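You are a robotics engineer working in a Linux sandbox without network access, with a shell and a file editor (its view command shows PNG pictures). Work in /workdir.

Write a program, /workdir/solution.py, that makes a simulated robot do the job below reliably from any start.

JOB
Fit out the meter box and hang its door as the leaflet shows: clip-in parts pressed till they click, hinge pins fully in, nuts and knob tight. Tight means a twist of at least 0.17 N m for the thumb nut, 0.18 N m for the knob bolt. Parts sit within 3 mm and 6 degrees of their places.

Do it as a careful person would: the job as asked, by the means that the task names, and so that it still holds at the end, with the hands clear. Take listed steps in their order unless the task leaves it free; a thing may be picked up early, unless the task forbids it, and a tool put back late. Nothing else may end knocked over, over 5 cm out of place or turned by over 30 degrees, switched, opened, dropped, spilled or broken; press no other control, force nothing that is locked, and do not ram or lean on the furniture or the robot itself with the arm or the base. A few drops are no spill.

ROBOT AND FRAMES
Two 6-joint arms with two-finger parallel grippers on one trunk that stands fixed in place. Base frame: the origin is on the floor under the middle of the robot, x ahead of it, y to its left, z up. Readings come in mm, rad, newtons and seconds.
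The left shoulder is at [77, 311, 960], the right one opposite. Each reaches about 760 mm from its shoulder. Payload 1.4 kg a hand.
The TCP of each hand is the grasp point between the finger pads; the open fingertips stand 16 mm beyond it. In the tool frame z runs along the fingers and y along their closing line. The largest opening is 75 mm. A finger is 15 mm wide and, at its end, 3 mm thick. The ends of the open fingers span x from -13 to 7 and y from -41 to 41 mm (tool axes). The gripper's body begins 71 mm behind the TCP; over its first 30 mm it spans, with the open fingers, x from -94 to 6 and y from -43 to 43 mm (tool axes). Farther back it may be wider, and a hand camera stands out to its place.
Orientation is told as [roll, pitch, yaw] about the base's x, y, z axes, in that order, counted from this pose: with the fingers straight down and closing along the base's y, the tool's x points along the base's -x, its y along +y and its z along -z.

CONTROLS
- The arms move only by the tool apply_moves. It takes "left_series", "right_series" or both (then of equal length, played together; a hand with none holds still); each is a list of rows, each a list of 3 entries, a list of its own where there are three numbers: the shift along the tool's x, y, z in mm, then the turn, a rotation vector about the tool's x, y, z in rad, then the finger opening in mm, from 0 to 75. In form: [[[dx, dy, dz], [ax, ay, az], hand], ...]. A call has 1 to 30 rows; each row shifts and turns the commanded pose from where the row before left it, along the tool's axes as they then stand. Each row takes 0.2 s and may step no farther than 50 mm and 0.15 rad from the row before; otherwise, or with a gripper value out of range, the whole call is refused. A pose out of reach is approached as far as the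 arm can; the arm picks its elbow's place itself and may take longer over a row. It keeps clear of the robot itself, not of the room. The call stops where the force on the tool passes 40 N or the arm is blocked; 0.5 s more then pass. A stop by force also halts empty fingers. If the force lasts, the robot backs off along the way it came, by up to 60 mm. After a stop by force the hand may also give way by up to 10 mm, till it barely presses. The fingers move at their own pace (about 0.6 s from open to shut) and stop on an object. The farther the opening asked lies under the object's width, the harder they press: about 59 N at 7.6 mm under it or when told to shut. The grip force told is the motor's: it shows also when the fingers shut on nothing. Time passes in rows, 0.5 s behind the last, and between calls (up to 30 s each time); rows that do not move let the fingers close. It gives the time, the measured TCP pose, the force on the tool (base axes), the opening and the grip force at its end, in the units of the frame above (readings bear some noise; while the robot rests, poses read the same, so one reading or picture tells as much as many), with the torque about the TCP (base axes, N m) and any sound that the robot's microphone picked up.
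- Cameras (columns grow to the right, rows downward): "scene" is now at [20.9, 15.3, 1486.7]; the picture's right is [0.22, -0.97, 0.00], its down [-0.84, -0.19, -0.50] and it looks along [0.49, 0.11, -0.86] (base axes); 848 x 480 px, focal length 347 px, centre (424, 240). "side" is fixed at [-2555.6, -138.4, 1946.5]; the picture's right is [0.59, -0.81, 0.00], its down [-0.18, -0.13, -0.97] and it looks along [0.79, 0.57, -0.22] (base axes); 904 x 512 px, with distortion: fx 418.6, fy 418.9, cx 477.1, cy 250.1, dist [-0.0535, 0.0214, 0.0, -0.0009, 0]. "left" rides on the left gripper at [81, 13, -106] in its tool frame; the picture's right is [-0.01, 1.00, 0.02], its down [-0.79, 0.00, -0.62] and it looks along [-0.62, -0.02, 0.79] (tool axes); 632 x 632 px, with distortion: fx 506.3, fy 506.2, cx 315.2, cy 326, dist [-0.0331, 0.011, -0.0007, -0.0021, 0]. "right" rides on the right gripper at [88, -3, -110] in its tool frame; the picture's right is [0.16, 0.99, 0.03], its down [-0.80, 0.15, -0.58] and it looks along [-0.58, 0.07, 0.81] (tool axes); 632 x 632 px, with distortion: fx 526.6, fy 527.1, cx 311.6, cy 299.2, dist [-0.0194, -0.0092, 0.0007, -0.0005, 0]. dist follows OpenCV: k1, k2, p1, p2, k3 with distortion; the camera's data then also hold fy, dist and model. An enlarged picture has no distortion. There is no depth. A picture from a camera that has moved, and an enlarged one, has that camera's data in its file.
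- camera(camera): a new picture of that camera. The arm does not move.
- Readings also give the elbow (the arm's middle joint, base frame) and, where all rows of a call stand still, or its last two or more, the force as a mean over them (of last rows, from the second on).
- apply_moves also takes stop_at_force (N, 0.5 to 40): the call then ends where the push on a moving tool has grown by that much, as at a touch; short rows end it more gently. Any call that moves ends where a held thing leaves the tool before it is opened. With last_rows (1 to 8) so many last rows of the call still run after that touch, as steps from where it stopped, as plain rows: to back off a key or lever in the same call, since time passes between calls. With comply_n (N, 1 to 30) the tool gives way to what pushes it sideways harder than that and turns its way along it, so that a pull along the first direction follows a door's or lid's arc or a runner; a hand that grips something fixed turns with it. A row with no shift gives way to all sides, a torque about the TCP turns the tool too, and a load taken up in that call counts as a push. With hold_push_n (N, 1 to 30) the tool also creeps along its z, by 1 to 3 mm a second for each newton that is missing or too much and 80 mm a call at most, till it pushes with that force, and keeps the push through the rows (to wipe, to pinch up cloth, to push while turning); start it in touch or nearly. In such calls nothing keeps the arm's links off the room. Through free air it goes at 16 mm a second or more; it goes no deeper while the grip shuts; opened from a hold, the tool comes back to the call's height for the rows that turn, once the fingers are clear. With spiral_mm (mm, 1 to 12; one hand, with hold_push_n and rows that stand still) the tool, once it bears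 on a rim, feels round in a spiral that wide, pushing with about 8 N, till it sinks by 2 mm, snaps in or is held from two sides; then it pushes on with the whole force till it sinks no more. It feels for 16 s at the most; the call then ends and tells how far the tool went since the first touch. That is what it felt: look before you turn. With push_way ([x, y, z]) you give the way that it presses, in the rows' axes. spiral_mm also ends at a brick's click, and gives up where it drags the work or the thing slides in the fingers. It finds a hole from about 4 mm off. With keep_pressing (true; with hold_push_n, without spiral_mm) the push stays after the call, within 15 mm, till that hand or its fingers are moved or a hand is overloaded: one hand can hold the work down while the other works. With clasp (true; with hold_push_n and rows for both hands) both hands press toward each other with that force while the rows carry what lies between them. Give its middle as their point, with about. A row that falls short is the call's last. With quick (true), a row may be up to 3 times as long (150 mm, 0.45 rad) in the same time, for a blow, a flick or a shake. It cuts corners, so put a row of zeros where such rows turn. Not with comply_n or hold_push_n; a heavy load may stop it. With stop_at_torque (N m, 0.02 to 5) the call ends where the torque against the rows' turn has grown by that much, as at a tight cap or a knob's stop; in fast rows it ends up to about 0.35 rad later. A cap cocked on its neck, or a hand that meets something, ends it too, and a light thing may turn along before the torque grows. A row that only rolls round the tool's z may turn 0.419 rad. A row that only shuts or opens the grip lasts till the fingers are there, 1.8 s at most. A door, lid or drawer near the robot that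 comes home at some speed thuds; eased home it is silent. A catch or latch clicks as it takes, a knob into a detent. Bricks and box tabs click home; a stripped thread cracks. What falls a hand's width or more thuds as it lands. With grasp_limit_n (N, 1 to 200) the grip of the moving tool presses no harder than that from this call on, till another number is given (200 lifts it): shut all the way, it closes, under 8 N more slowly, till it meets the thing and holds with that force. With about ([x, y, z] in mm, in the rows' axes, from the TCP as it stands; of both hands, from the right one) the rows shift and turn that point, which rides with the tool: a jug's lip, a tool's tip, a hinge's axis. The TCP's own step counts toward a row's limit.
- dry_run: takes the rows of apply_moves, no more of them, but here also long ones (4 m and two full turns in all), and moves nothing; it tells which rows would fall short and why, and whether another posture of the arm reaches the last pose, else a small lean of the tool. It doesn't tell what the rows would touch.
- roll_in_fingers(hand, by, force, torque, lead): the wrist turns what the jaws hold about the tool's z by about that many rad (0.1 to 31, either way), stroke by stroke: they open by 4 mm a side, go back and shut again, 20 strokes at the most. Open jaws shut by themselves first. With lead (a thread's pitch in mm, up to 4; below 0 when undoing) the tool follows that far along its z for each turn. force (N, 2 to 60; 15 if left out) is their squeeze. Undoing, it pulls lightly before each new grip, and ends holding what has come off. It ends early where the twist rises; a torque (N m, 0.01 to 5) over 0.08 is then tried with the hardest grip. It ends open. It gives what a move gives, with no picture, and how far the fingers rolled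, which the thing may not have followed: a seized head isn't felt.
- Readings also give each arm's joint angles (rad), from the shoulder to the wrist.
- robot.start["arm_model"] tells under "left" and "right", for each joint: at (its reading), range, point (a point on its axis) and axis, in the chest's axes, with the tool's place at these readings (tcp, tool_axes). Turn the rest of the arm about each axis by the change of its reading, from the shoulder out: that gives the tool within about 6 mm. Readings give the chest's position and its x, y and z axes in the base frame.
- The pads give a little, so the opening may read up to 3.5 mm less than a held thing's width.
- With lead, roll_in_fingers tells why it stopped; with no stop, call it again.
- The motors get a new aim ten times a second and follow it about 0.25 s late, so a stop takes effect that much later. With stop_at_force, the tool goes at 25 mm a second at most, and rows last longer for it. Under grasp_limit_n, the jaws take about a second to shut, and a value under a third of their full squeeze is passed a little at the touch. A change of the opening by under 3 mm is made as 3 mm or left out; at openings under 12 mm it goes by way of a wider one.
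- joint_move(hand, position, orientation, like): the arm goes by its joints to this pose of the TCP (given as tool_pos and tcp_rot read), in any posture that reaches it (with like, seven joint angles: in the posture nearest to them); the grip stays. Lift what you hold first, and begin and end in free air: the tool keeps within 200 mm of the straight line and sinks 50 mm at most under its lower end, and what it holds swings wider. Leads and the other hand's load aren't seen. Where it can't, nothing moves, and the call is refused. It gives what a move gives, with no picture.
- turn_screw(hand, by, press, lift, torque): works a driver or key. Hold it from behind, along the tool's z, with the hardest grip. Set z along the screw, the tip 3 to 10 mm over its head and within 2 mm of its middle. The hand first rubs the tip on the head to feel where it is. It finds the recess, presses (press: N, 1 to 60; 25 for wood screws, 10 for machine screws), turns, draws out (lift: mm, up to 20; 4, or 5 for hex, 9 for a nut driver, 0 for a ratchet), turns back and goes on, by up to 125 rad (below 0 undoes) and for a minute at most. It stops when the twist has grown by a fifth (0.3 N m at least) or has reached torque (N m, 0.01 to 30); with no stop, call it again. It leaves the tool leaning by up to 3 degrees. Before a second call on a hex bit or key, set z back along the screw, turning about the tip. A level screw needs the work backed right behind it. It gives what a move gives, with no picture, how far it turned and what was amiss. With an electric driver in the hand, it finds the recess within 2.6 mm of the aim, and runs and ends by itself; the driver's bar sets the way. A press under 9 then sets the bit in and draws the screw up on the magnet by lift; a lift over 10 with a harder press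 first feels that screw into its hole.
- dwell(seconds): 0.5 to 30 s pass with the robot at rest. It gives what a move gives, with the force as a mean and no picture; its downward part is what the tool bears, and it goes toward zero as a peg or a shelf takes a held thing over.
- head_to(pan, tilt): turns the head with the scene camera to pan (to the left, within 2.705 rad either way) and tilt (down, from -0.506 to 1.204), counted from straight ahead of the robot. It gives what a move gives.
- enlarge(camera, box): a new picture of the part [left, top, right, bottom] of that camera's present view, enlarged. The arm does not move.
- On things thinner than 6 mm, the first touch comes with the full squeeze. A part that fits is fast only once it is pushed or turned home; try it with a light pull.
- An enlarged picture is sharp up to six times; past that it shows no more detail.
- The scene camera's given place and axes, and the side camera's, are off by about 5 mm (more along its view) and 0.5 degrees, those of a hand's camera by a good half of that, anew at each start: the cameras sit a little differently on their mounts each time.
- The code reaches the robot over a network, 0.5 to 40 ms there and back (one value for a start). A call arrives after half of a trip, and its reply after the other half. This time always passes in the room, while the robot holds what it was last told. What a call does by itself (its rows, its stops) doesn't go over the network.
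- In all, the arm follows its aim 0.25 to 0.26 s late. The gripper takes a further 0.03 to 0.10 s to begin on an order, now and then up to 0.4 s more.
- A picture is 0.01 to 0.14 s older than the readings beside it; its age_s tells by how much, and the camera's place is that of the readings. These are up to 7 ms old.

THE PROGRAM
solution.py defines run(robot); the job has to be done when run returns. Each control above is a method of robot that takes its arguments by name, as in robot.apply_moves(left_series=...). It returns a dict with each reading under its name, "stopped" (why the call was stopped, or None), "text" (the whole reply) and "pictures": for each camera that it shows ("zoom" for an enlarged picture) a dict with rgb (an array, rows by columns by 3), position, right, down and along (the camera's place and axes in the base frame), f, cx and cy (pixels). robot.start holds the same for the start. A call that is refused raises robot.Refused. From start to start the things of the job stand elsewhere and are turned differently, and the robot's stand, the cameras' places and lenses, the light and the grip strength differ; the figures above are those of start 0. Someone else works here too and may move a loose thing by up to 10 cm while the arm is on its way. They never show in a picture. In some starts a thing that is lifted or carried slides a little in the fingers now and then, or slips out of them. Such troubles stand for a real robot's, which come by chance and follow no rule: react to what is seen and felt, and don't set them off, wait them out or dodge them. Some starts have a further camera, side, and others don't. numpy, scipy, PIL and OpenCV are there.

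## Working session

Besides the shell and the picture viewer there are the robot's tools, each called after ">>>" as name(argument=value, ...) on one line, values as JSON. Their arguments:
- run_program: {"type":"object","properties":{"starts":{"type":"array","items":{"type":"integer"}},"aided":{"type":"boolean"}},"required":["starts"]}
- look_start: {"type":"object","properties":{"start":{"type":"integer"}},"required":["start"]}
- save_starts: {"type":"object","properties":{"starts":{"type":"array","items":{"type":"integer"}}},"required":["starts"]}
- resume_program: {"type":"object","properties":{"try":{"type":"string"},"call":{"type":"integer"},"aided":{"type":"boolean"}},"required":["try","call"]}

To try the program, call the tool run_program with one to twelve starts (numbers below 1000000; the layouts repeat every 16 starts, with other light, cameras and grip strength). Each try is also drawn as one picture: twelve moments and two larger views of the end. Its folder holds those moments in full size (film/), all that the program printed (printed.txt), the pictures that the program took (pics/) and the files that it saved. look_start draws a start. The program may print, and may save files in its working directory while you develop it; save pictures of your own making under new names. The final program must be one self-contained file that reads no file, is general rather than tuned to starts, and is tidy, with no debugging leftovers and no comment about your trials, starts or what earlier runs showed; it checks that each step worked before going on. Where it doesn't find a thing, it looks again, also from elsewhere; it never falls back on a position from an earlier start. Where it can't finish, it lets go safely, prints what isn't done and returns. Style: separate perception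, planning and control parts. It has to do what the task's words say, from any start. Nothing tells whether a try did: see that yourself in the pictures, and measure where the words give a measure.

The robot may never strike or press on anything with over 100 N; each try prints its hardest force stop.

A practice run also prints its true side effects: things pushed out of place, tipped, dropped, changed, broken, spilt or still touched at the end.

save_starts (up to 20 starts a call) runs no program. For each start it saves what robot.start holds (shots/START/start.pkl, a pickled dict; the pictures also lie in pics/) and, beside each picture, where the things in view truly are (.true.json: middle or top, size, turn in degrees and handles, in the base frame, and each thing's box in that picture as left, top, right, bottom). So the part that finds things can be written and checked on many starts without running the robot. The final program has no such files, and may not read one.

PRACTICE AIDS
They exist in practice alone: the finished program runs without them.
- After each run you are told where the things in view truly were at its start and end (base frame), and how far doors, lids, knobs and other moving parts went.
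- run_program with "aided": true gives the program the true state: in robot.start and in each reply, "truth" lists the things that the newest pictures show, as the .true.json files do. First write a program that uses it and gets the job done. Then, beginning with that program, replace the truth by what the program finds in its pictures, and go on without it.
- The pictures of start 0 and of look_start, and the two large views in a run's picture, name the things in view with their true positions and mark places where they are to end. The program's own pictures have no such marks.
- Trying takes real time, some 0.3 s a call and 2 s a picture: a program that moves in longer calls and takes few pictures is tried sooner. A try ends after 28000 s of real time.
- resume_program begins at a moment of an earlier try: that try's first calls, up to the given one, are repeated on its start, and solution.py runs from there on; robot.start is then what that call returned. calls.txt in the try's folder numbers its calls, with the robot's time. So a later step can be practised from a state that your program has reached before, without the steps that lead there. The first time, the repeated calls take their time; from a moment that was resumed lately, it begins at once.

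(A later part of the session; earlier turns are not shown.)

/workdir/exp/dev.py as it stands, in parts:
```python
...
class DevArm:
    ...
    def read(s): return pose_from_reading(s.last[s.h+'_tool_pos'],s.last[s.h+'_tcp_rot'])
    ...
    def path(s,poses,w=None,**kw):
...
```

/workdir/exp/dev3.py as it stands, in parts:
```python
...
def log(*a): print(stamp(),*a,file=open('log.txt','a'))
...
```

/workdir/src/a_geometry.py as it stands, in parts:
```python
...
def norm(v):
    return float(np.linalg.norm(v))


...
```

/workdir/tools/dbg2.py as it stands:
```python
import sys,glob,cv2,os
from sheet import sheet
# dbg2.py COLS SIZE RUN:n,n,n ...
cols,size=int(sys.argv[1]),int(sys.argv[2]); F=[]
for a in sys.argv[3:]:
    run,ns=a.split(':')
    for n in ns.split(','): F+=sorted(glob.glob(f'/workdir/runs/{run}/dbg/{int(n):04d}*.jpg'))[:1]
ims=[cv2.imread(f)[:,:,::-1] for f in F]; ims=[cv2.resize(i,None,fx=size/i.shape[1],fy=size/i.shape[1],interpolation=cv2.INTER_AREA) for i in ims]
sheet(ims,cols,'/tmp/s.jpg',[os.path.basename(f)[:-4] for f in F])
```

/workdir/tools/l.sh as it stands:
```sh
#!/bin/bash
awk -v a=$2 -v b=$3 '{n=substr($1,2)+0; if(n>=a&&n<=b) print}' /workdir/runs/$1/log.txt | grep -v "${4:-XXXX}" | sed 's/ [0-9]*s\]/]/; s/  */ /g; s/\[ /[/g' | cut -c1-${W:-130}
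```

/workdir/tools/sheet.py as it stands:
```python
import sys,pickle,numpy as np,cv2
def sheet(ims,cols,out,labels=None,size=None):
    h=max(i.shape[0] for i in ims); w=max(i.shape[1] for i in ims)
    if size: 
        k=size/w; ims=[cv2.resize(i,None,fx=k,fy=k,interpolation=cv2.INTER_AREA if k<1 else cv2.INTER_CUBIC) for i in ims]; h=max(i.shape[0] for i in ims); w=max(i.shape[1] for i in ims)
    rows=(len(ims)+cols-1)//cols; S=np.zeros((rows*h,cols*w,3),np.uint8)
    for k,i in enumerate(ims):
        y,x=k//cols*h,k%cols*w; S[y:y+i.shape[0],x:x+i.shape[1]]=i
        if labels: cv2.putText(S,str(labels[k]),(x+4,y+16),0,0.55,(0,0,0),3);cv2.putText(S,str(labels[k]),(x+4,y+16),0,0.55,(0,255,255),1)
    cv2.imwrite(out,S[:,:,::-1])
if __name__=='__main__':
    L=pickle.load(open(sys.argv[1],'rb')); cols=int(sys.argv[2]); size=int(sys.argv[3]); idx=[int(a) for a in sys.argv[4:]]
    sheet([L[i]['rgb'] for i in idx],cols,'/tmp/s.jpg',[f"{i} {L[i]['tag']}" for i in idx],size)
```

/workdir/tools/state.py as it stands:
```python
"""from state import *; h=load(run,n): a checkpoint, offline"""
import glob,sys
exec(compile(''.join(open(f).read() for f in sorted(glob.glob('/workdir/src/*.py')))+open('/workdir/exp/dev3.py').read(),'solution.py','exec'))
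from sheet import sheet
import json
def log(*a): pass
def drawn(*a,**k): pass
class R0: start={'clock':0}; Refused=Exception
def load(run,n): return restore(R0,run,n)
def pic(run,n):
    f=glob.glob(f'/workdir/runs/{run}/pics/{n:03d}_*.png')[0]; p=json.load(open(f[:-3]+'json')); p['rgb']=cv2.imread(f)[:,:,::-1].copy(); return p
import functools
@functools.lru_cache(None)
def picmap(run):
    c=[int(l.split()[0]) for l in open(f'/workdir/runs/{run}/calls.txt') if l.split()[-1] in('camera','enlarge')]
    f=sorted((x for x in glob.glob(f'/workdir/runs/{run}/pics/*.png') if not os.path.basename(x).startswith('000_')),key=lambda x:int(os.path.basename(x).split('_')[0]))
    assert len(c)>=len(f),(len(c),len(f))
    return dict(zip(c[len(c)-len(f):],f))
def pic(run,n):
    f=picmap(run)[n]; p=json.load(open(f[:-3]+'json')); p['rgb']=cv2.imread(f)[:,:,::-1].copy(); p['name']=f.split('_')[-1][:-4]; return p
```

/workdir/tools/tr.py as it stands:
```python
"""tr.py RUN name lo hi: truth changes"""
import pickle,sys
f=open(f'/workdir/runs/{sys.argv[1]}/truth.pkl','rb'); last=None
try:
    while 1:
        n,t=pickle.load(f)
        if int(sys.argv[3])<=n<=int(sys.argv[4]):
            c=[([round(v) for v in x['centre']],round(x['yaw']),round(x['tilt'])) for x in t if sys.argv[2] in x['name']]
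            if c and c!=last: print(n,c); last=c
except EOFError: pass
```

```bash
cd /workdir/tools && export OMP_NUM_THREADS=1 && cat zoom.py; cat lt.py; python dbg2.py 3 500 046_start30:2499,2513,2518 046_start27:1958,1968,1973; python tr.py 046_start30 "hinge pin" 2440 2720 | head -30; python tr.py 046_start27 "hinge pin" 1940 2040 | head -20
```

```text
"""zoom.py COLS RUN:n,n@x,y,r ... : crops of raw pictures"""
from state import *
ims=[];L=[]
for a in sys.argv[2:]:
    a,w=a.split('@'); x,y,r=map(int,w.split(',')); run,ns=a.split(':')
    for n in ns.split(','):
        im=View(pic(run,int(n))).rgb[max(y-r,0):y+r,max(x-r,0):x+r]; ims.append(cv2.resize(im,(380,380),interpolation=cv2.INTER_CUBIC)); L.append(run[-2:]+' '+n)
sheet(ims,int(sys.argv[1]),'/tmp/s.jpg',L)
"""lt.py RUN lo hi name: true offset of the moving part from where it finally sits (box axes) beside the logged estimate"""
import pickle,sys,re,numpy as np
run,lo,hi,name=sys.argv[1],int(sys.argv[2]),int(sys.argv[3]),sys.argv[4]
f=open(f'/workdir/runs/{run}/truth.pkl','rb'); T={}
try:
    while 1: n,t=pickle.load(f); T[n]=t
except EOFError: pass
offs={int(m[1]):re.sub(' +',' ',m[2]) for m in re.finditer(r'\[(\d+) \d+s\]\s+off (.*)',open(f'/workdir/runs/{run}/log.txt').read())}
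for n in sorted(T):
    if lo<=n<=hi and n in offs:
        c=[x for x in T[n] if name in x['name']]; b=[x for x in T[n] if x['name']=='fuse board']
        if not b: continue
        a=np.radians(b[0]['yaw']); R=np.array([[np.cos(a),-np.sin(a),0],[np.sin(a),np.cos(a),0],[0,0,1]])
        print(n,[(((np.array(x['centre'])-b[0]['centre'])@R).round(1).tolist(),round(x['tilt'],1)) for x in c],offs[n])
2440 [([385, 364, 770], 173, 91), ([432, 360, 770], 173, 91)]
2475 [([385, 364, 770], 173, 91), ([432, 360, 770], 173, 90)]
2476 [([385, 364, 770], 173, 91), ([433, 360, 798], 173, 90)]
2478 [([385, 364, 770], 173, 91), ([638, 144, 817], -176, 86)]
2480 [([385, 364, 770], 173, 91), ([640, 132, 820], -178, 87)]
2482 [([385, 364, 770], 173, 91), ([640, 125, 820], -177, 87)]
2484 [([385, 364, 770], 173, 91), ([641, 133, 820], -177, 87)]
2486 [([385, 364, 770], 173, 91), ([639, 125, 818], -177, 87)]
2488 [([385, 364, 770], 173, 91), ([641, 132, 823], -176, 86)]
2490 [([385, 364, 770], 173, 91), ([639, 125, 817], -176, 86)]
2492 [([385, 364, 770], 173, 91), ([641, 133, 822], -176, 86)]
2494 [([385, 364, 770], 173, 91), ([639, 125, 819], -176, 86)]
2496 [([385, 364, 770], 173, 91), ([644, 133, 823], -175, 86)]
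2498 [([385, 364, 770], 173, 91), ([640, 125, 820], -175, 86)]
2500 [([385, 364, 770], 173, 91), ([642, 132, 826], -173, 85)]
2502 [([385, 364, 770], 173, 91), ([641, 125, 824], -173, 85)]
2504 [([385, 364, 770], 173, 91), ([642, 135, 822], -173, 85)]
2506 [([385, 364, 770], 173, 91), ([640, 125, 821], -173, 86)]
2508 [([385, 364, 770], 173, 91), ([642, 132, 816], -173, 85)]
2510 [([385, 364, 770], 173, 91), ([640, 102, 817], -165, 80)]
2512 [([385, 364, 770], 173, 91), ([642, 85, 812], -154, 71)]
2514 [([385, 364, 770], 173, 91), ([642, 85, 812], -152, 70)]
2515 [([385, 364, 770], 173, 91), ([644, 86, 754], -5, 90)]
1940 [([368, -73, 765], 30, 90), ([544, 289, 830], -172, 91)]
1944 [([368, -73, 765], 31, 90), ([544, 289, 830], -172, 91)]
1945 [([368, -75, 793], 32, 90), ([544, 289, 830], -172, 91)]
1947 [([586, 4, 854], -171, 90), ([544, 289, 830], -172, 91)]
1949 [([585, 3, 826], -171, 91), ([544, 289, 830], -172, 91)]
1950 [([585, 3, 827], -171, 91), ([544, 289, 830], -172, 91)]
1951 [([582, 16, 825], -171, 91), ([544, 289, 830], -172, 91)]
1953 [([577, 31, 825], -170, 91), ([544, 290, 830], -172, 91)]
1955 [([585, 12, 825], -172, 91), ([544, 289, 830], -172, 91)]
1957 [([584, 22, 826], -172, 91), ([544, 290, 830], -172, 91)]
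1959 [([587, 14, 832], -171, 91), ([544, 290, 830], -172, 91)]
1961 [([583, 22, 826], -171, 91), ([544, 290, 830], -172, 91)]
1963 [([587, 13, 833], -171, 91), ([544, 290, 830], -172, 91)]
1965 [([580, 36, 830], -176, 89), ([544, 290, 830], -172, 91)]
1967 [([577, 63, 830], -173, 90), ([543, 291, 830], -172, 91)]
1969 [([577, 63, 830], -172, 90), ([543, 291, 830], -172, 91)]
1970 [([577, 63, 830], -171, 91), ([543, 291, 830], -172, 91)]
2009 [([578, 63, 830], -171, 91), ([543, 291, 830], -172, 91)]
2010 [([586, 3, 827], -171, 91), ([543, 291, 830], -172, 91)]
2012 [([583, 5, 825], -169, 92), ([543, 291, 830], -172, 91)]
```

View /tmp/s.jpg

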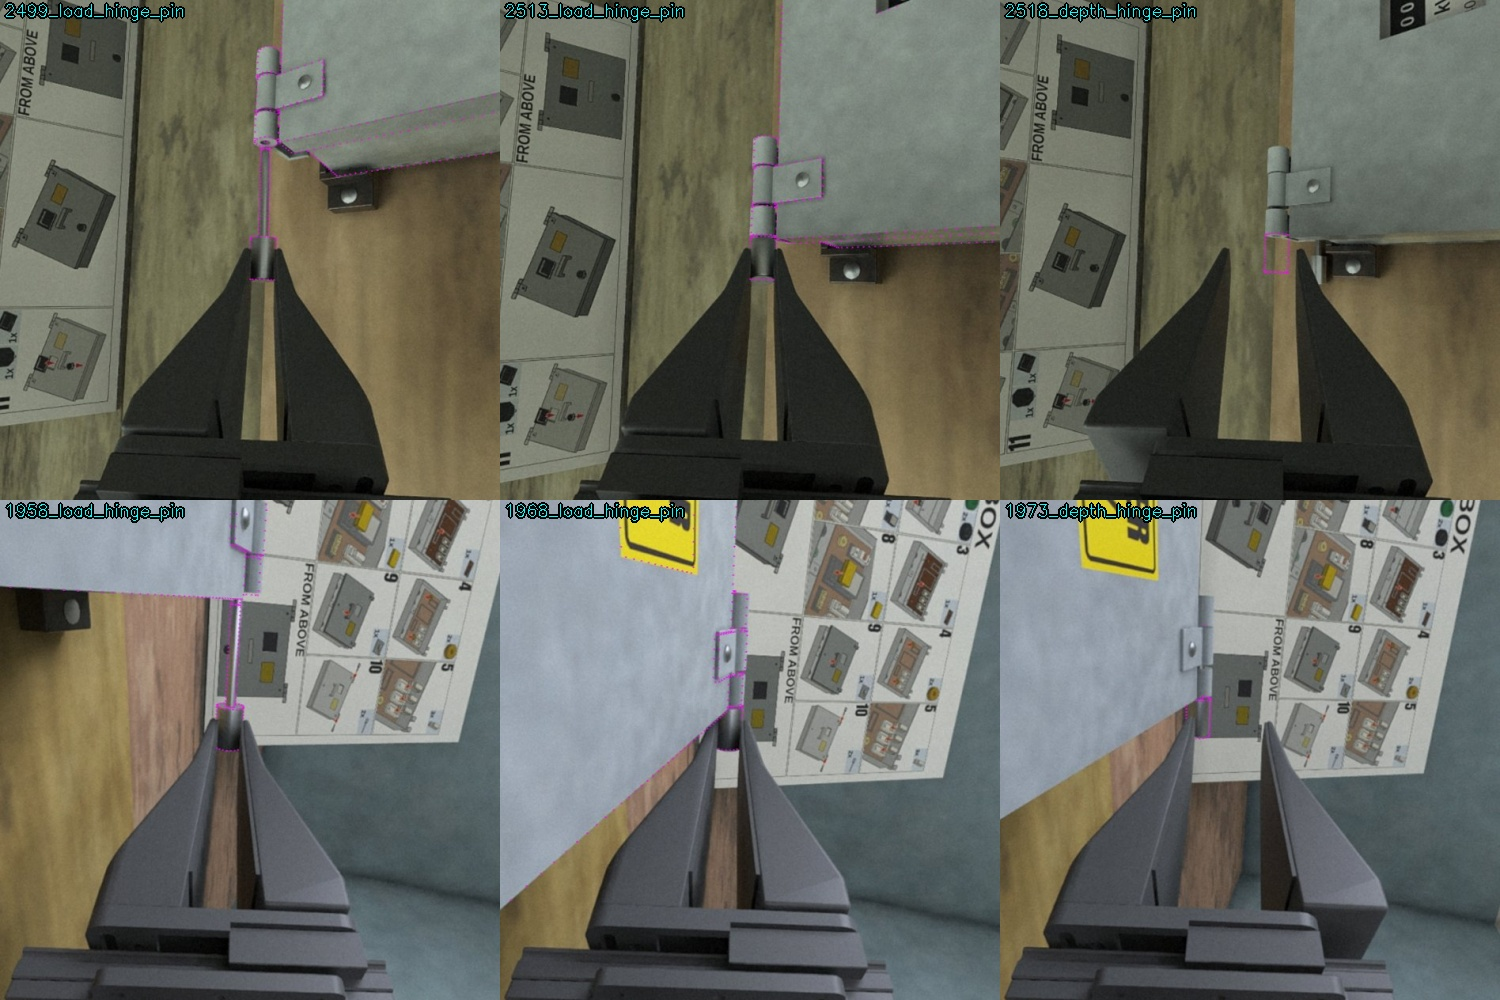

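```bash
cd /workdir/tools && W=130 ./l.sh 046_start30 2460 2480; W=130 ./l.sh 046_start32 2168 2236 'sight\|misfit' | head -70;  python tr.py 046_start32 "hinge pin" 2160 2236 | head -40
```

```text
[2460] sight 0.00 n0 [0. 0. 0.] [0. 0. 0.]
[2460] load 0.56 n325 [-0. 0.1 0.1] [-0. -0.3 0. ] w 67.3
[2460] off [2. -0.3 0.5] [0.2 -0.1 -0.1] lean 29
[2460] misfit 1.1 [2. -0.4]
[2461] push 5 [-0.7 -0.6 -0.1] [-4.3, 3.1, 0.4]
[2465] sight 0.15 n7 [-1.7 0.1 -1.4] [0.1 0.3 -0.1]
[2465] CHECKPOINT case door 4515s real 494s cpu
[2469] sight 0.55 n500 [-0.4 0. 0.2] [-0.1 0.1 -0.1]
[2469] part hinge pin 0.43 n106 [0.1 -0.1 -0.1] [-1.3 0.1 -0.4]
[2469] part hinge pin 0.50 n107 [0.5 0.1 0. ] [-0.7 -0.2 0.9]
[2473] home [-0.4 -1.3 -0.4]
[2474] sight 0.56 n500 [0.1 -0. 0.1] [-0.1 0.1 0. ]
[2474] part hinge pin 0.46 n106 [-0. 0.3 0.2] [0.4 0. 0.6]
[2477] load 0.47 n107 [0.1 -0.2 -2. ] [-1.4 0.2 -0.5] w 9.5
[2477] pick hinge pin left 10.8 reads 9.5 lean 48 grip 53.9 tip [-1. -1.9 51.2] plan [-0. 0. 51.6]
[2479] sight 0.53 n214 [1.3 -0.4 -0.8] [0.2 -0.3 0.1]
[2479] load 0.51 n106 [0.2 -0.2 -1.8] [0.6 0. -0.1] w 9.5
[2479] off [-18.1 -3.1 -4. ] [-0.9 0.8 0.2] lean 49
[2171] part hinge pin 0.36 n105 [1. 0.2 -0.2] [0.3 0.2 -1.5]
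[2171] part hinge pin 0.42 n118 [0. 0.2 -0.1] [0.1 -0. 0.5]
[2173] home [-0.6 -0.6 -1.3]
[2174] part hinge pin 0.41 n107 [-0.5 -0.1 0.2] [0. -0.4 2.7]
[2177] load 0.36 n104 [0.9 -0.5 -0.4] [3. -0. 0.1] w 8.9
[2177] pick hinge pin left 10.3 reads 8.9 lean 30 grip 59.4 tip [-2.8 -0.1 48.7] plan [0. 0. 49.2]
[2179] load 0.40 n107 [0.2 0.1 -0.7] [1.5 0.1 0.3] w 8.9
[2179] off [-19.1 0.7 -4.3] [-0.5 0.9 0.2] lean 35
[2181] load 0.42 n107 [0.1 -0. -0.3] [-0.7 -0. -0.3] w 8.9
[2181] off [-47.3 -1.4 -0.8] [-0.2 0.1 0.1] lean 36
[2183] load 0.36 n101 [0.4 0.1 -0.7] [3.9 0.1 1.1] w 8.9
[2183] off [-40.8 -0.6 -1.2] [-0.3 0.3 0.3] lean 36
[2185] load 0.42 n107 [0.1 0. -0.3] [-0.8 -0. -0.4] w 8.9
[2185] off [-50.3 0.1 -2.4] [-0.4 0.4 0.1] lean 36
[2187] load 0.42 n107 [0.2 0. -0.4] [0.8 0.1 0.2] w 8.9
[2187] off [-40.9 0.8 -0.9] [-0.1 0.5 0.6] lean 36
[2189] load 0.39 n107 [0.1 -0. -0.2] [-0.9 -0. -0.3] w 8.9
[2189] off [-49.8 -2.9 -0.1] [-0.5 -0.2 0.2] lean 36
[2191] load 0.37 n107 [-0. -0. 0.3] [-1.9 -0.1 -0.7] w 8.9
[2191] off [-40.8 -1.9 -1.1] [-0.4 0.1 0.4] lean 36
[2193] load 0.40 n107 [0.1 0. -0.2] [-1.1 -0. -0.4] w 8.9
[2193] off [-51.7 -0.7 -2.5] [-0.6 0.2 0.3] lean 36
[2195] load 0.42 n101 [0.2 0.1 -0.5] [0.2 0. 0. ] w 8.9
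[2195] off [-40.7 1.1 0.9] [-0.2 0.3 0.5] lean 36
[2197] load 0.42 n107 [0. -0. -0.1] [-1.3 -0. -0.4] w 8.9
[2197] off [-50.2 -1.7 -1.1] [-0.3 0.3 0.4] lean 36
[2199] load 0.40 n107 [-0. 0. 0.1] [-2. -0.1 -0.6] w 8.9
[2199] off [-40.8 -1.8 -1. ] [-0.3 0.5 0.4] lean 36
[2201] load 0.41 n107 [0.1 0. -0.2] [-1. -0. -0.3] w 8.9
[2201] off [-50.8 -2.1 -2. ] [-0.4 0.5 0.2] lean 35
[2203] load 0.39 n107 [0.1 0. -0.5] [0.9 0.1 0.3] w 8.9
[2203] off [-40.8 -1.5 -1. ] [-0.5 0.5 0.5] lean 36
[2205] load 0.41 n107 [0.1 -0. -0.1] [-1.2 -0. -0.4] w 8.9
[2205] off [-49. -1.3 -2.9] [-0.8 0.6 0.1] lean 35
[2207] load 0.40 n101 [0.1 0. -0.4] [1.4 0.1 0.4] w 8.9
[2207] off [-40.8 -0.4 -0.6] [-0.2 0.4 0.5] lean 36
[2209] load 0.41 n107 [0. -0. -0.1] [-1.1 -0. -0.3] w 8.9
[2209] off [-51.5 -1.8 -1.1] [-0.4 0.5 0.3] lean 35
[2211] load 0.40 n106 [0.1 0.1 -0.2] [-1.6 -0.1 -0.4] w 8.9
[2211] off [-40.8 -1. -1.8] [-0.6 0.4 0.4] lean 36
[2213] load 0.42 n107 [0.1 0. -0.2] [-1.2 -0. -0.4] w 8.9
[2213] off [-50. 0.8 1.2] [-0.1 0.5 0.1] lean 36
[2215] load 0.41 n100 [0.2 0.1 -0.6] [1.3 0.1 0.4] w 8.9
[2215] off [-40.8 -0.2 -0.1] [-0.4 0.6 0.4] lean 35
[2217] load 0.42 n113 [0. -0. -0.1] [-1.2 -0. -0.3] w 8.9
[2217] off [-51.4 -1.2 -1.1] [-0.3 0.6 0.4] lean 35
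[2219] load 0.38 n107 [-0. 0. 0.2] [-1.6 -0.1 -0.6] w 8.9
[2219] off [-40.8 -2.4 -0.6] [-0.7 0.6 0.5] lean 35
[2221] load 0.40 n113 [0. -0. 0.] [-1.4 -0. -0.5] w 8.9
[2221] off [-49.7 -3.1 1.2] [-0.4 0.4 0.1] lean 35
[2223] load 0.37 n107 [-0. 0. 0.1] [-1. -0. -0.3] w 8.9
[2223] off [-40.8 -2.3 -1.2] [-0.8 0.3 0.5] lean 35
[2225] load 0.42 n113 [-0. -0. 0.] [-1.1 -0. -0.4] w 8.9
[2225] off [-50. 0.2 -0.9] [-0.4 0.5 0. ] lean 35
[2227] load 0.42 n101 [0. 0. -0.2] [-0.6 -0. -0.2] w 8.9
[2227] off [-40.8 0.9 1.7] [-0.2 0.3 0.6] lean 35
[2229] load 0.43 n113 [-0. -0. 0.] [-1.3 -0. -0.4] w 8.9
[2229] off [-49.8 -0.8 3.2] [-0.2 -0.7 0.1] lean 36
[2231] load 0.28 n96 [-0.6 0.1 -1.2] [4.6 0.1 1. ] w 8.9
[2231] off [-1.4 -10.2 16.4] [-0.4 -3.9 -3.1] lean 39
[2233] load 0.39 n107 [-0. -0.1 0.4] [0.2 0. -0.2] w 8.9
[2233] off [-48.6 -1.5 2.6] [-0.4 -1. -0.1] lean 36
[2235] load 0.37 n121 [0. 0. 0.5] [-0.1 0. 0.2] w 8.9
[2235] off [-1.1 -9.6 15.9] [-0.4 -4. -3.1] lean 39
[2235] TROUBLE the hinge pin does not enter its seat
[2235] _run_code:88 <module>:75 run:2819 <lambda>:2777 persist:2479 carry_out:2520 fit:2549 bed_down:2621 offers:2584 
[2236] SAVED 4061s real 356s cpu
2160 [([323, 430, 778], -180, 91), ([368, 432, 778], -180, 91)]
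2175 [([323, 430, 778], -180, 91), ([368, 432, 778], 180, 91)]
2176 [([323, 430, 778], -180, 91), ([368, 431, 805], 180, 90)]
2178 [([323, 430, 778], -180, 91), ([591, 253, 824], 175, 93)]
2180 [([323, 430, 778], -180, 91), ([589, 241, 827], 174, 94)]
2182 [([323, 430, 778], -180, 91), ([590, 234, 827], 174, 94)]
2184 [([323, 430, 778], -180, 91), ([591, 244, 826], 175, 94)]
2186 [([323, 430, 778], -180, 91), ([591, 234, 827], 175, 94)]
2188 [([323, 430, 778], -180, 91), ([588, 243, 828], 174, 94)]
2190 [([323, 430, 778], -180, 91), ([589, 234, 827], 174, 94)]
2192 [([323, 430, 778], -180, 91), ([590, 245, 825], 175, 94)]
2194 [([323, 430, 778], -180, 91), ([592, 234, 829], 175, 94)]
2196 [([323, 430, 778], -180, 91), ([589, 243, 827], 175, 94)]
2198 [([323, 430, 778], -180, 91), ([589, 234, 827], 175, 94)]
2200 [([323, 430, 778], -180, 91), ([589, 244, 826], 176, 93)]
2202 [([323, 430, 778], -180, 91), ([589, 234, 827], 176, 94)]
2204 [([323, 430, 778], -180, 91), ([589, 242, 825], 175, 93)]
2206 [([323, 430, 778], -180, 91), ([590, 234, 828], 175, 94)]
2208 [([323, 430, 778], -180, 91), ([589, 244, 827], 176, 93)]
2210 [([323, 430, 778], -180, 91), ([590, 234, 826], 175, 94)]
2212 [([323, 430, 778], -180, 91), ([591, 243, 829], 176, 93)]
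2214 [([323, 430, 778], -180, 91), ([591, 234, 828], 175, 94)]
2216 [([323, 430, 778], -180, 91), ([589, 244, 827], 176, 93)]
2218 [([323, 430, 778], -180, 91), ([588, 234, 828], 176, 94)]
2220 [([323, 430, 778], -180, 91), ([588, 243, 829], 175, 94)]
2222 [([323, 430, 778], -180, 91), ([588, 234, 827], 175, 94)]
2224 [([323, 430, 778], -180, 91), ([591, 243, 827], 175, 93)]
2226 [([323, 430, 778], -180, 91), ([592, 234, 830], 175, 94)]
2228 [([323, 430, 778], -180, 91), ([590, 243, 831], 174, 94)]
2230 [([323, 430, 778], -180, 91), ([584, 194, 842], 164, 98)]
2232 [([323, 430, 778], -180, 91), ([590, 241, 829], 172, 95)]
2234 [([323, 430, 778], -180, 91), ([585, 194, 842], 164, 98)]
2236 [([323, 430, 778], -180, 91), ([589, 245, 825], 173, 95)]
```

```bash
cd /workdir/tools && cat tr.py state.py b_load.py; cat ../src/d_fitting.py
```

```text
"""tr.py RUN name lo hi: truth changes"""
import pickle,sys
f=open(f'/workdir/runs/{sys.argv[1]}/truth.pkl','rb'); last=None
try:
    while 1:
        n,t=pickle.load(f)
        if int(sys.argv[3])<=n<=int(sys.argv[4]):
            c=[([round(v) for v in x['centre']],round(x['yaw']),round(x['tilt'])) for x in t if sys.argv[2] in x['name']]
            if c and c!=last: print(n,c); last=c
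except EOFError: pass
"""from state import *; h=load(run,n): a checkpoint, offline"""
import glob,sys
exec(compile(''.join(open(f).read() for f in sorted(glob.glob('/workdir/src/*.py')))+open('/workdir/exp/dev3.py').read(),'solution.py','exec'))
from sheet import sheet
import json
def log(*a): pass
def drawn(*a,**k): pass
class R0: start={'clock':0}; Refused=Exception
def load(run,n): return restore(R0,run,n)
def pic(run,n):
    f=glob.glob(f'/workdir/runs/{run}/pics/{n:03d}_*.png')[0]; p=json.load(open(f[:-3]+'json')); p['rgb']=cv2.imread(f)[:,:,::-1].copy(); return p
import functools
@functools.lru_cache(None)
def picmap(run):
    c=[int(l.split()[0]) for l in open(f'/workdir/runs/{run}/calls.txt') if l.split()[-1] in('camera','enlarge')]
    f=sorted((x for x in glob.glob(f'/workdir/runs/{run}/pics/*.png') if not os.path.basename(x).startswith('000_')),key=lambda x:int(os.path.basename(x).split('_')[0]))
    assert len(c)>=len(f),(len(c),len(f))
    return dict(zip(c[len(c)-len(f):],f))
def pic(run,n):
    f=picmap(run)[n]; p=json.load(open(f[:-3]+'json')); p['rgb']=cv2.imread(f)[:,:,::-1].copy(); p['name']=f.split('_')[-1][:-4]; return p
"""collects hold sequences at the seats (views, logged estimate, truth) -> data/loads.pkl"""
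from state import *
out=[]
for run in sorted(os.path.basename(r) for r in glob.glob('/workdir/runs/04[245]_*')):
    if not os.path.exists(f'/workdir/runs/{run}/truth.pkl'): continue
    f=open(f'/workdir/runs/{run}/truth.pkl','rb'); T={}
    try:
        while 1: n,t=pickle.load(f); T[n]=t
    except EOFError: pass
    txt=open(f'/workdir/runs/{run}/log.txt').read()
    cps=[(int(m[1]),m[2]) for m in re.finditer(r'\[(\d+) \d+s\] CHECKPOINT (.*?) \d+s real',txt)]
    offs={int(m[1]):(np.array(m[2].split(),float),np.array(m[3].split(),float)) for m in re.finditer(r'\[(\d+) \d+s\]\s+off \[(.*?)\] \[(.*?)\]',txt)}
    ws={int(m[1]):float(m[2]) for m in re.finditer(r'\[(\d+) \d+s\]\s+load .* w ([\d.]+)',txt)}
    picks=[int(m[1]) for m in re.finditer(r'\[(\d+) \d+s\] pick ',txt)]
    mis=[int(m[1]) for m in re.finditer(r'\[(\d+) \d+s\]\s+misfit ',txt)]
    pushes=[int(m[1]) for m in re.finditer(r'\[(\d+) \d+s\]\s+push ',txt)]
    for k,((a,_),(b,name)) in enumerate(zip(cps[1:],cps[2:])):
        if name=='end': continue
        for p,q in zip(picks,picks[1:]+[9999]):
            if a<p<b and any(p<m<min(q,b) for m in mis):
                ns=[n for n in offs if p<n<min(q,b)]
                def near(n,to): 
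                    c=[np.array(x['centre']) for x in T.get(n,[]) if x['name']==name]
                    return min(c,key=lambda c:norm(c-to)) if c else None
                h=load(run,a); st=STEPS[k]; place=h.world.box.place(pose(st.seat,st.turn)); mid=Body(st.kind.shape,place,h.world.box.scale).middle
                fin=[c for n in sorted(T) if b<=n<b+120 for c in [near(n,mid)] if c is not None and norm(c-mid)<22]
                fin=np.mean(fin,0) if fin else None
                R=h.world.box.pose[:3,:3]
                tru=[None if fin is None or near(n,fin+R@offs[n][0]) is None else (near(n,fin+R@offs[n][0])-fin)@R for n in ns]
                est=[offs[n][0]+cross(offs[n][1]*DEG,(mid-place[:3,3])@R) for n in ns]
                out.append(dict(run=run,cp=a,k=k,name=name,pick=p,ns=ns,offs=[offs[n] for n in ns],ws=[ws[n] for n in [p]+ns],tru=tru,est=est,pushed=[n-1 in pushes for n in ns]))
pickle.dump(out,open('/workdir/data/loads.pkl','wb'))
for name in dict.fromkeys(s['name'] for s in out):
    E=[(s,np.array([e-t for e,t in zip(s['est'],s['tru']) if t is not None and i>=2] or np.zeros((0,3)))) for s in out if s['name']==name for i in [2]]
    E=[(s,np.array([e-t for i,(e,t) in enumerate(zip(s['est'],s['tru'])) if t is not None and i>=2]).reshape(-1,3)) for s in out if s['name']==name]
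    a=np.vstack([e for _,e in E]); print(name,len(E),len(a),'rms',np.sqrt((a**2).mean(0)).round(1) if len(a) else '',[(s['run'][-2:],s['pick'],round(np.linalg.norm(e[:,:2],axis=1).max(),1),len(s['ns'])) for s,e in E if len(e) and np.linalg.norm(e[:,:2],axis=1).max()>2.2])

# ======================================================================================
# Perception, part 1: fitting solid models to the edges in pictures.
# ======================================================================================

DIRECTIONS, NEAREST = 8, 110.0


class View:
    """A picture without distortion, with the pose of its camera (x right, y down, z ahead)."""

    def __init__(self, picture, place=None):
        self.rgb, self.f = picture["rgb"], float(picture["f"])
        self.centre = np.array([picture["cx"], picture["cy"]]) - 0.5
        self.size = np.array(self.rgb.shape[1::-1])
        if picture.get("dist") is not None:
            wanted = np.array([[self.f, 0, self.centre[0]], [0, self.f, self.centre[1]], [0, 0, 1]])
            lens = wanted.copy()
            lens[1, 1] = picture["fy"]
            maps = cv2.initUndistortRectifyMap(lens, np.array(picture["dist"], float), None, wanted,
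                                               self.rgb.shape[1::-1], cv2.CV_32FC1)
            self.rgb = cv2.remap(self.rgb, *maps, cv2.INTER_CUBIC, borderMode=cv2.BORDER_REPLICATE)
        self.pose = camera_pose(picture) if place is None else place
        self.blockers = []

    @property
    def eye(self):
        return self.pose[:3, 3]

    def move_to(self, place):
        """Corrects the camera's pose; what rides with the camera goes along."""
        motion, self.pose = place @ inverse(self.pose), place
        self.blockers = [body.at(motion @ body.pose) for body in self.blockers]

    def project(self, points):
        local = (np.asarray(points, float) - self.eye) @ self.pose[:3, :3]
        return local[..., :2] / np.maximum(local[..., 2:], 1e-3) * self.f + self.centre

    def ray(self, pixel):
        flat = (np.asarray(pixel, float) - self.centre) / self.f
        return unit(np.concatenate([flat, np.ones_like(flat[..., :1])], -1)) @ self.pose[:3, :3].T

    def at_height(self, pixel, z):
        """Where a pixel's ray comes down to a height; far away if it does not point down."""
        ray = self.ray(pixel)
        return self.eye + ray * (z - self.eye[2]) / np.minimum(ray[..., 2:], -0.02)

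    def shows(self, pixels, border=4):
        return ((pixels > border) & (pixels < self.size - 1 - border)).all(-1)

    def pixels_per_mm(self, point):
        return self.f / max((point - self.eye) @ self.pose[:3, 2], NEAREST)

    def area(self, body):
        return cv2.contourArea(cv2.convexHull(self.project(body.corners).astype(np.float32)))

    def reduced(self, factor):
        size = self.size // factor
        rgb = cv2.resize(self.rgb[:size[1] * factor, :size[0] * factor], size.tolist(), interpolation=cv2.INTER_AREA)
        cx, cy = (self.centre + 0.5) / factor
        return View({"rgb": rgb, "f": self.f / factor, "cx": cx, "cy": cy}, self.pose)

    def tensor(self):
        """Products of the colour gradient's components, relative to the brightness round about."""
        image = cv2.GaussianBlur(self.rgb.astype(np.float32), (0, 0), 0.7)
        gx, gy = cv2.Sobel(image, -1, 1, 0, scale=0.125), cv2.Sobel(image, -1, 0, 1, scale=0.125)
        total = np.ones((1, 3))
        light = (cv2.blur(cv2.transform(image, total / 3), (25, 25)) + 30) ** 2
        return cv2.merge([cv2.transform(p, total) / light for p in (gx * gx, gx * gy, gy * gy)])

    def edge_maps(self):
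        """For each of a few directions: how good an edge of that direction lies close to each pixel."""
        maps = []
        for angle in np.arange(DIRECTIONS) * math.pi / DIRECTIONS:
            c, s = math.cos(angle), math.sin(angle)
            across = cv2.transform(self.tensor, 5 * np.array([[c * c, 2 * c * s, s * s]]) - [4, 0, 4])
            strength = np.maximum(np.sqrt(np.maximum(across, 0)) - 0.01, 0)
            maps.append(cv2.GaussianBlur(cv2.dilate(strength / (strength + 0.04), None), (0, 0), 0.8))
        return np.array(maps) - 0.5 * np.mean(maps, 0)

    def edge_profiles(self, pixels, normals, reach):
        """Along each normal, pixel by pixel: how good an edge peaks there (0 to 1), and its exact offset."""
        steps = np.arange(-reach - 1, reach + 2, dtype=np.float32)
        tangents = normals[:, ::-1] * [1, -1]
        line = pixels[:, None] + normals[:, None] * steps[:, None]
        t = sum(cv2.remap(self.tensor, (line + side * tangents[:, None]).astype(np.float32), None,
                          cv2.INTER_LINEAR, borderMode=cv2.BORDER_REPLICATE) for side in (-2, 0, 2)) / 3
        nx, ny = normals[:, :1].astype(np.float32), normals[:, 1:].astype(np.float32)
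        across = np.maximum(t[..., 0] * nx * nx + 2 * t[..., 1] * nx * ny + t[..., 2] * ny * ny, 0)
        strength = np.sqrt(np.maximum(across - 5 * (t[..., 0] + t[..., 2] - across), 0))[:, 1:-1]
        slope = np.sqrt(across)
        before, here, after = slope[:, :-2], slope[:, 1:-1], slope[:, 2:]
        peak = (here > before) & (here >= after)
        offsets = steps[1:-1] + peak * 0.5 * (before - after) / np.minimum(before - 2 * here + after, -1e-9)
        strength = np.maximum(strength - 0.004, 0)
        rival = ndimage.maximum_filter1d(here, 9, axis=1)
        return peak * strength / (0.7 * strength + 0.3 * rival + 0.025), offsets


def camera_pose(picture):
    u, _, vt = np.linalg.svd(np.column_stack([picture["right"], picture["down"], picture["along"]]))
    return pose(picture["position"], u @ vt)


def stitch(pictures):
    """Joins enlarged pictures of one camera into one."""
    f = min(p["f"] for p in pictures)
    centres = [np.array([p["cx"], p["cy"]]) for p in pictures]
    low = np.min([-c * f / p["f"] for p, c in zip(pictures, centres)], 0)
    high = np.max([(p["rgb"].shape[1::-1] - c) * f / p["f"] for p, c in zip(pictures, centres)], 0)
    width, height = np.rint(high - low).astype(int).tolist()
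    canvas = np.zeros((height, width, 3), np.uint8)
    for picture, centre in zip(pictures, centres):
        k = f / picture["f"]
        matrix = np.column_stack([k * np.eye(2), k * (-0.5 - centre) - low - 0.5])
        padded = cv2.copyMakeBorder(picture["rgb"], 1, 1, 1, 1, cv2.BORDER_REPLICATE)
        cv2.warpAffine(padded, matrix, (width, height), canvas, borderMode=cv2.BORDER_TRANSPARENT)
    return {**pictures[0], "rgb": canvas, "f": f, "cx": -low[0], "cy": -low[1]}


def spread(shift, turn, axes=None):
    """Square root of a pose's covariance, from its deviations along and about three axes."""
    axes = np.eye(3) if axes is None else axes[:3, :3]
    matrix = np.zeros((6, 6))
    matrix[:3, :3], matrix[3:, 3:] = axes * shift, axes * turn
    return matrix


def twist_pose(twist, pivot):
    """The motion that turns about the pivot by the twist's last three numbers and shifts by its first three."""
    return shifted(turned(np.eye(4), twist[3:], pivot), twist[:3])


def pose_twist(motion, pivot):
    return np.concatenate([apply(motion, pivot) - pivot, rotvec(motion)])


class EdgeSet:
    """The edge samples of some bodies that one view should show, and how they move with a twist."""

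    def __init__(self, view, bodies, blockers, pivot, limit):
        found = [np.zeros((0, 8))]
        for number, body in enumerate(bodies):
            index, points, weights = body.visible_edges(view.eye)
            tangents = body.shape.tangents[index] @ body.pose[:3, :3].T
            found.append(np.column_stack([points, tangents, weights, np.full(len(index), number)]))
        found = np.vstack(found)
        found = found[view.shows(view.project(found[:, :3]))]
        found = found[thin_out(len(found), 2 * limit)]
        for number, other in enumerate([*bodies, *blockers, *view.blockers]):
            found = found[(found[:, 7] == number) | ~other.hides(found[:, :3], view.eye)]
        found = found[thin_out(len(found), limit)]
        self.points, self.weights = found[:, :3], found[:, 6]
        self.pixels = view.project(self.points)
        self.normals = unit(view.project(self.points + 0.1 * found[:, 3:6]) - self.pixels)[:, ::-1] * [-1, 1]
        local = (self.points - view.eye) @ view.pose[:3, :3]
        depth = -np.sum(self.normals * local[:, :2], 1) / local[:, 2]
        gain = (np.column_stack([self.normals, depth]) * view.f / local[:, 2:]) @ view.pose[:3, :3].T
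        self.slopes = np.hstack([gain, cross(self.points - pivot, gain)])


def thin_out(count, limit):
    return np.arange(count) if count <= limit else np.linspace(0, count - 1, limit).astype(int)


class Fit:
    """What `align` found: the motion, the share of edges that agree, and the information about the twist."""

    def __init__(self, twist, pivot, score, information, samples):
        self.twist, self.pivot, self.motion = twist, pivot, twist_pose(twist, pivot)
        self.score, self.information, self.samples = score, information, samples


def _attraction(quality, offsets, width):
    """For each place on each profile: the pull of the best edge near by, and that edge's offset."""
    pull, target = np.zeros_like(quality), offsets.copy()
    count = quality.shape[1]
    reach = min(int(2.2 * width) + 1, count - 1)
    for step in range(-reach, reach + 1):
        source, here = slice(max(step, 0), count + min(step, 0)), slice(max(-step, 0), count + min(-step, 0))
        candidate = quality[:, source] * np.float32(math.exp(-0.5 * (step / width) ** 2))
        np.copyto(target[:, here], offsets[:, source], where=candidate > pull[:, here])
        np.maximum(pull[:, here], candidate, out=pull[:, here])
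    return pull, target


def _descend(slopes, weights, quality, offsets, centre, tries, widths):
    """Iterated edge matching from many first guesses at once, on the linearised problem."""
    count, size = slopes.shape
    reach = quality.shape[1] // 2
    rows = np.arange(count) * quality.shape[1] + reach
    products = (slopes[:, :, None] * slopes[:, None, :]).reshape(count, -1)
    for width in widths:
        pull, target = _attraction(quality, offsets, width)
        for _ in range(3):
            where = rows + np.clip(np.rint(tries @ slopes.T), -reach, reach).astype(int)
            gain = pull.ravel()[where] * (weights * min(1.0, 60 / weights.sum()) / width ** 2)
            matrix = (gain @ products).reshape(-1, size, size) + np.eye(size)
            tries = np.linalg.solve(matrix, ((gain * target.ravel()[where]) @ slopes - centre)[..., None])[..., 0]
        where = rows + np.clip(np.rint(tries @ slopes.T), -reach, reach).astype(int)
        agreement = pull.ravel()[where] * weights
        merit = agreement.sum(1) / weights.sum() - 0.003 * np.sum((tries + centre) ** 2, 1)
        order = np.argsort(-merit)[:max(1, len(tries) // 2)]
        tries = tries[order]
    return tries[0], agreement[order[0]]


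def align(views, bodies, uncertainty, pivot=None, blockers=(), tries=120, limit=500):
    """Finds the one rigid motion of the bodies that lays their edges on those in the views.

    `uncertainty` (6 x n, see `spread`) tells how far the twist about the pivot may be from zero.
    """
    pivot = bodies[0].middle if pivot is None else pivot
    random = np.random.default_rng(0)
    state = np.zeros(uncertainty.shape[1])
    for scatter, count in ((1.2, tries), (0.3, tries // 4), (0.0, 1)):
        motion = twist_pose(uncertainty @ state, pivot)
        moved = [body.at(motion @ body.pose) for body in bodies]
        sets = [EdgeSet(view, moved, blockers, apply(motion, pivot), limit if count == 1 else limit // 2)
                for view in views]
        slopes, weights = np.vstack([s.slopes for s in sets]), np.concatenate([s.weights for s in sets])
        if weights.sum() < 5:
            return Fit(np.zeros(6), pivot, 0.0, np.zeros((6, 6)), 0)
        wander = scatter * float(np.percentile(np.linalg.norm(slopes @ uncertainty, axis=1), 80))
        reach = int(min(2.5 * wander + 6, 150))
        profiles = [view.edge_profiles(s.pixels, s.normals, reach) for view, s in zip(views, sets) if len(s.pixels)]
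        guesses = scatter * random.standard_normal((max(count, 1), len(state)))
        guesses[0] = 0
        widths = [w for w in (12.0, 6.0, 3.0) if w < wander] + [1.8, 1.2]
        step, agreement = _descend(slopes @ uncertainty, weights, np.vstack([p[0] for p in profiles]),
                                   np.vstack([p[1] for p in profiles]), state, guesses, widths)
        state += step
    information = slopes.T @ (slopes * agreement[:, None]) * min(1.0, 60 / weights.sum())
    return Fit(uncertainty @ state, pivot, float(agreement.sum() / weights.sum()), information, len(weights))



def align_widely(view, bodies, uncertainty, pivot, blockers=()):
    """`align` for a large uncertainty: first on a reduced picture, from several starting places."""
    random, coarse = np.random.default_rng(0), view.reduced(2)
    best, best_score = np.eye(4), -1.0
    for attempt in range(10):
        start = twist_pose(uncertainty @ random.standard_normal(uncertainty.shape[1]) * 0.5 * (attempt > 0), pivot)
        for share in (0.7, 0.25):
            fit = align([coarse], [body.at(start @ body.pose) for body in bodies], share * uncertainty, pivot, blockers, 300)
            start = fit.motion @ start
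        if fit.score > best_score:
            best, best_score = start, fit.score
        if best_score > 0.5:
            break
    fit = align([view], [body.at(best @ body.pose) for body in bodies], spread(2.0, 0.008), apply(best, pivot), blockers)
    return Fit(pose_twist(fit.motion @ best, pivot), pivot, fit.score, fit.information, fit.samples)


def slide(view, body, reach):
    """Slides a body level, by up to `reach` pixels, to where its edges agree best: the score and the body."""
    index, points, weights = body.visible_edges(view.eye, 160)
    pixels = view.project(points)
    along = view.project(points + 0.1 * body.shape.tangents[index] @ body.pose[:3, :3].T) - pixels
    direction = np.rint(np.arctan2(along[:, 0], -along[:, 1]) * DIRECTIONS / math.pi).astype(int) % DIRECTIONS
    inside = view.shows(pixels, reach)
    column, row = np.rint(pixels[inside] - reach).astype(int).T
    windows = np.lib.stride_tricks.sliding_window_view(view.edge_maps, (2 * reach + 1,) * 2, (1, 2))
    scores = np.tensordot(weights[inside].astype(np.float32), windows[direction[inside], row, column], 1)
    shift = np.array(np.unravel_index(scores.argmax(), scores.shape))[::-1] - reach
    middle = view.at_height(view.project(body.middle) + shift, body.middle[2])
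    return float(scores.max() / weights.sum()), body.at(shifted(body.pose, middle - body.middle))
```

```bash
cd /workdir/tools && cat > b_pin.py <<'E'
import pickle,re,glob,os,numpy as np
for run in sorted(os.path.basename(r) for r in glob.glob('/workdir/runs/0[34]*_*')):
    if not os.path.exists(f'/workdir/runs/{run}/truth.pkl') or not os.path.exists(f'/workdir/runs/{run}/log.txt'): continue
    txt=open(f'/workdir/runs/{run}/log.txt').read()
    picks=[(int(m[1]),m[2]) for m in re.finditer(r'\[(\d+) \d+s\] pick (.*)',txt)]
    if not any('hinge' in p[1] for p in picks): continue
    f=open(f'/workdir/runs/{run}/truth.pkl','rb'); T={}
    try:
        while 1: n,t=pickle.load(f); T[n]=[x for x in t if 'hinge' in x['name']]
    except EOFError: pass
    offs={int(m[1]):(np.array(m[2].split(),float),np.array(m[3].split(),float),m[4]) for m in re.finditer(r'\[(\d+) \d+s\]\s+off \[(.*?)\] \[(.*?)\] lean (\d+)',txt)}
    mis={int(m[1]):float(m[2]) for m in re.finditer(r'\[(\d+) \d+s\]\s+misfit (\S+)',txt)}
    for (p,d),(q,_) in zip(picks,picks[1:]+[(9999,'')]):
        if 'hinge' not in d: continue
        ms=[m for m in mis if p<m<q]
        if p not in T or not T[p]: continue
        b=max(n for n in T if n<=p-3)
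        pairs=[(x,y) for x in T[b] for y in T[p] if 15<y['centre'][2]-x['centre'][2]<40 and np.linalg.norm(np.subtract(x['centre'],y['centre'])[:2])<12]
        if not pairs: continue
        x,y=pairs[0]
        s=''
        if ms:
            n=ms[0]-2; 
            still=[z['centre'] for z in T[p] if z is not y]
            c=[z for z in T.get(n,[]) if all(np.linalg.norm(np.subtract(z['centre'],w))>5 for w in still)]
            s=f"seat tilt {[z['tilt'] for z in c]} est {offs[n][1][1]} lean {offs[n][2]} pecks {sum(mis[m]>30 for m in ms)}"
        print(run,p,' '.join(d.split()[2:3]+d.split()[6:8]),'rack',x['tilt'],'lift',y['tilt'],s)
E
python b_pin.py
```

```text
Traceback (most recent call last):
  File "/workdir/tools/b_pin.py", line 12, in <module>
    mis={int(m[1]):float(m[2]) for m in re.finditer(r'\[(\d+) \d+s\]\s+misfit (\S+)',txt)}
                   ~~~~~^^^^^^
ValueError: could not convert string to float: '[1.9'
```

```bash
cd /workdir/tools && sed -i 's/misfit (\\S+)/misfit \\[? *([-\\d.]+)/' b_pin.py && python b_pin.py
```

```text
039_start18 1109 left lean 37 rack 91 lift 90 seat tilt [92] est -2.0 lean 41 pecks 0
039_start18 1132 left lean 22 rack 91 lift 91 
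039_start18 1154 right lean 16 rack 90 lift 90 seat tilt [90] est 0.2 lean 61 pecks 1
042_start19 1274 left lean 43 rack 91 lift 90 seat tilt [89] est 0.1 lean 64 pecks 0
042_start19 1297 left lean 15 rack 91 lift 90 seat tilt [91] est 0.4 lean 76 pecks 2
042_start20 1030 left lean 38 rack 91 lift 91 seat tilt [88] est -0.8 lean 45 pecks 10
042_start20 1116 left lean 30 rack 90 lift 90 seat tilt [90] est -4.2 lean 33 pecks 11
042_start20 1201 left lean 23 rack 90 lift 90 seat tilt [90] est -0.2 lean 27 pecks 0
042_start20 1225 left lean 5 rack 91 lift 90 
042_start20 1244 right lean 45 rack 90 lift 90 seat tilt [90] est 0.1 lean 47 pecks 2
042_start22 1284 left lean 38 rack 91 lift 91 seat tilt [90] est -0.9 lean 40 pecks 0
042_start22 1307 left lean 18 rack 91 lift 91 
042_start22 1326 left lean 1 rack 90 lift 90 
042_start22 1345 right lean 45 rack 90 lift 90 seat tilt [90] est -0.3 lean 47 pecks 9
042_start22 1428 right lean 38 rack 90 lift 90 seat tilt [89] est -0.4 lean 39 pecks 2
042_start23 978 left lean 45 rack 91 lift 90 seat tilt [88] est -1.1 lean 50 pecks 1
042_start23 1046 left lean 30 rack 90 lift 90 seat tilt [90] est -0.5 lean 34 pecks 9
042_start23 1129 left lean 38 rack 90 lift 90 seat tilt [88] est 0.1 lean 38 pecks 8
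042_start23 1214 left lean 31 rack 90 lift 90 seat tilt [90] est -0.6 lean 33 pecks 10
042_start23 1284 left lean 13 rack 91 lift 91 
042_start23 1305 right lean 52 rack 90 lift 90 seat tilt [89] est -0.6 lean 51 pecks 5
044_start21 979 left lean 30 rack 91 lift 88 seat tilt [89] est -1.2 lean 34 pecks 3
044_start21 1015 left lean 14 rack 91 lift 91 
044_start21 1036 right lean 23 rack 90 lift 90 seat tilt [90] est -0.2 lean 49 pecks 8
044_start24 1015 left lean 15 rack 91 lift 90 seat tilt [91] est -0.5 lean 33 pecks 0
044_start24 1042 left lean 17 rack 91 lift 90 seat tilt [90] est 0.5 lean 75 pecks 0
044_start26 1112 left lean 46 rack 91 lift 90 seat tilt [89] est 0.7 lean 51 pecks 1
044_start26 1139 left lean 23 rack 91 lift 91 
044_start26 1161 right lean 38 rack 90 lift 90 seat tilt [90] est 0.2 lean 47 pecks 0
045_start25 1182 left lean 32 rack 91 lift 90 seat tilt [88] est -0.1 lean 31 pecks 0
045_start25 1207 left lean 16 rack 91 lift 91 seat tilt [91] est 0.3 lean 75 pecks 4
045_start28 991 left lean 34 rack 91 lift 91 seat tilt [89] est -0.0 lean 32 pecks 0
045_start28 1013 left lean 7 rack 91 lift 91 
045_start28 1033 right lean 30 rack 90 lift 90 seat tilt [90] est 0.1 lean 77 pecks 2
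045_start29 1411 left lean 18 rack 91 lift 90 seat tilt [90] est -0.1 lean 75 pecks 3
045_start29 1448 left lean 18 rack 91 lift 90 seat tilt [90] est 0.2 lean 75 pecks 2
046_start27 1898 left lean 31 rack 91 lift 91 seat tilt [89] est 0.1 lean 51 pecks 1
046_start27 1924 left lean 16 rack 91 lift 91 
046_start27 1946 right lean 16 rack 90 lift 90 seat tilt [91] est -0.2 lean 75 pecks 2
046_start30 2477 left lean 48 rack 91 lift 90 seat tilt [87] est -0.1 lean 50 pecks 7
046_start30 2857 left lean 38 rack 91 lift 91 seat tilt [88] est 0.1 lean 45 pecks 3
046_start31 1622 left lean 7 rack 91 lift 91 seat tilt [89] est -0.1 lean 17 pecks 3
046_start31 1657 left lean 8 rack 91 lift 90 
046_start32 2177 left lean 30 rack 91 lift 90 seat tilt [94] est 0.1 lean 36 pecks 12
046_start32 2342 left lean 38 rack 91 lift 91 seat tilt [91] est 0.2 lean 40 pecks 5
```

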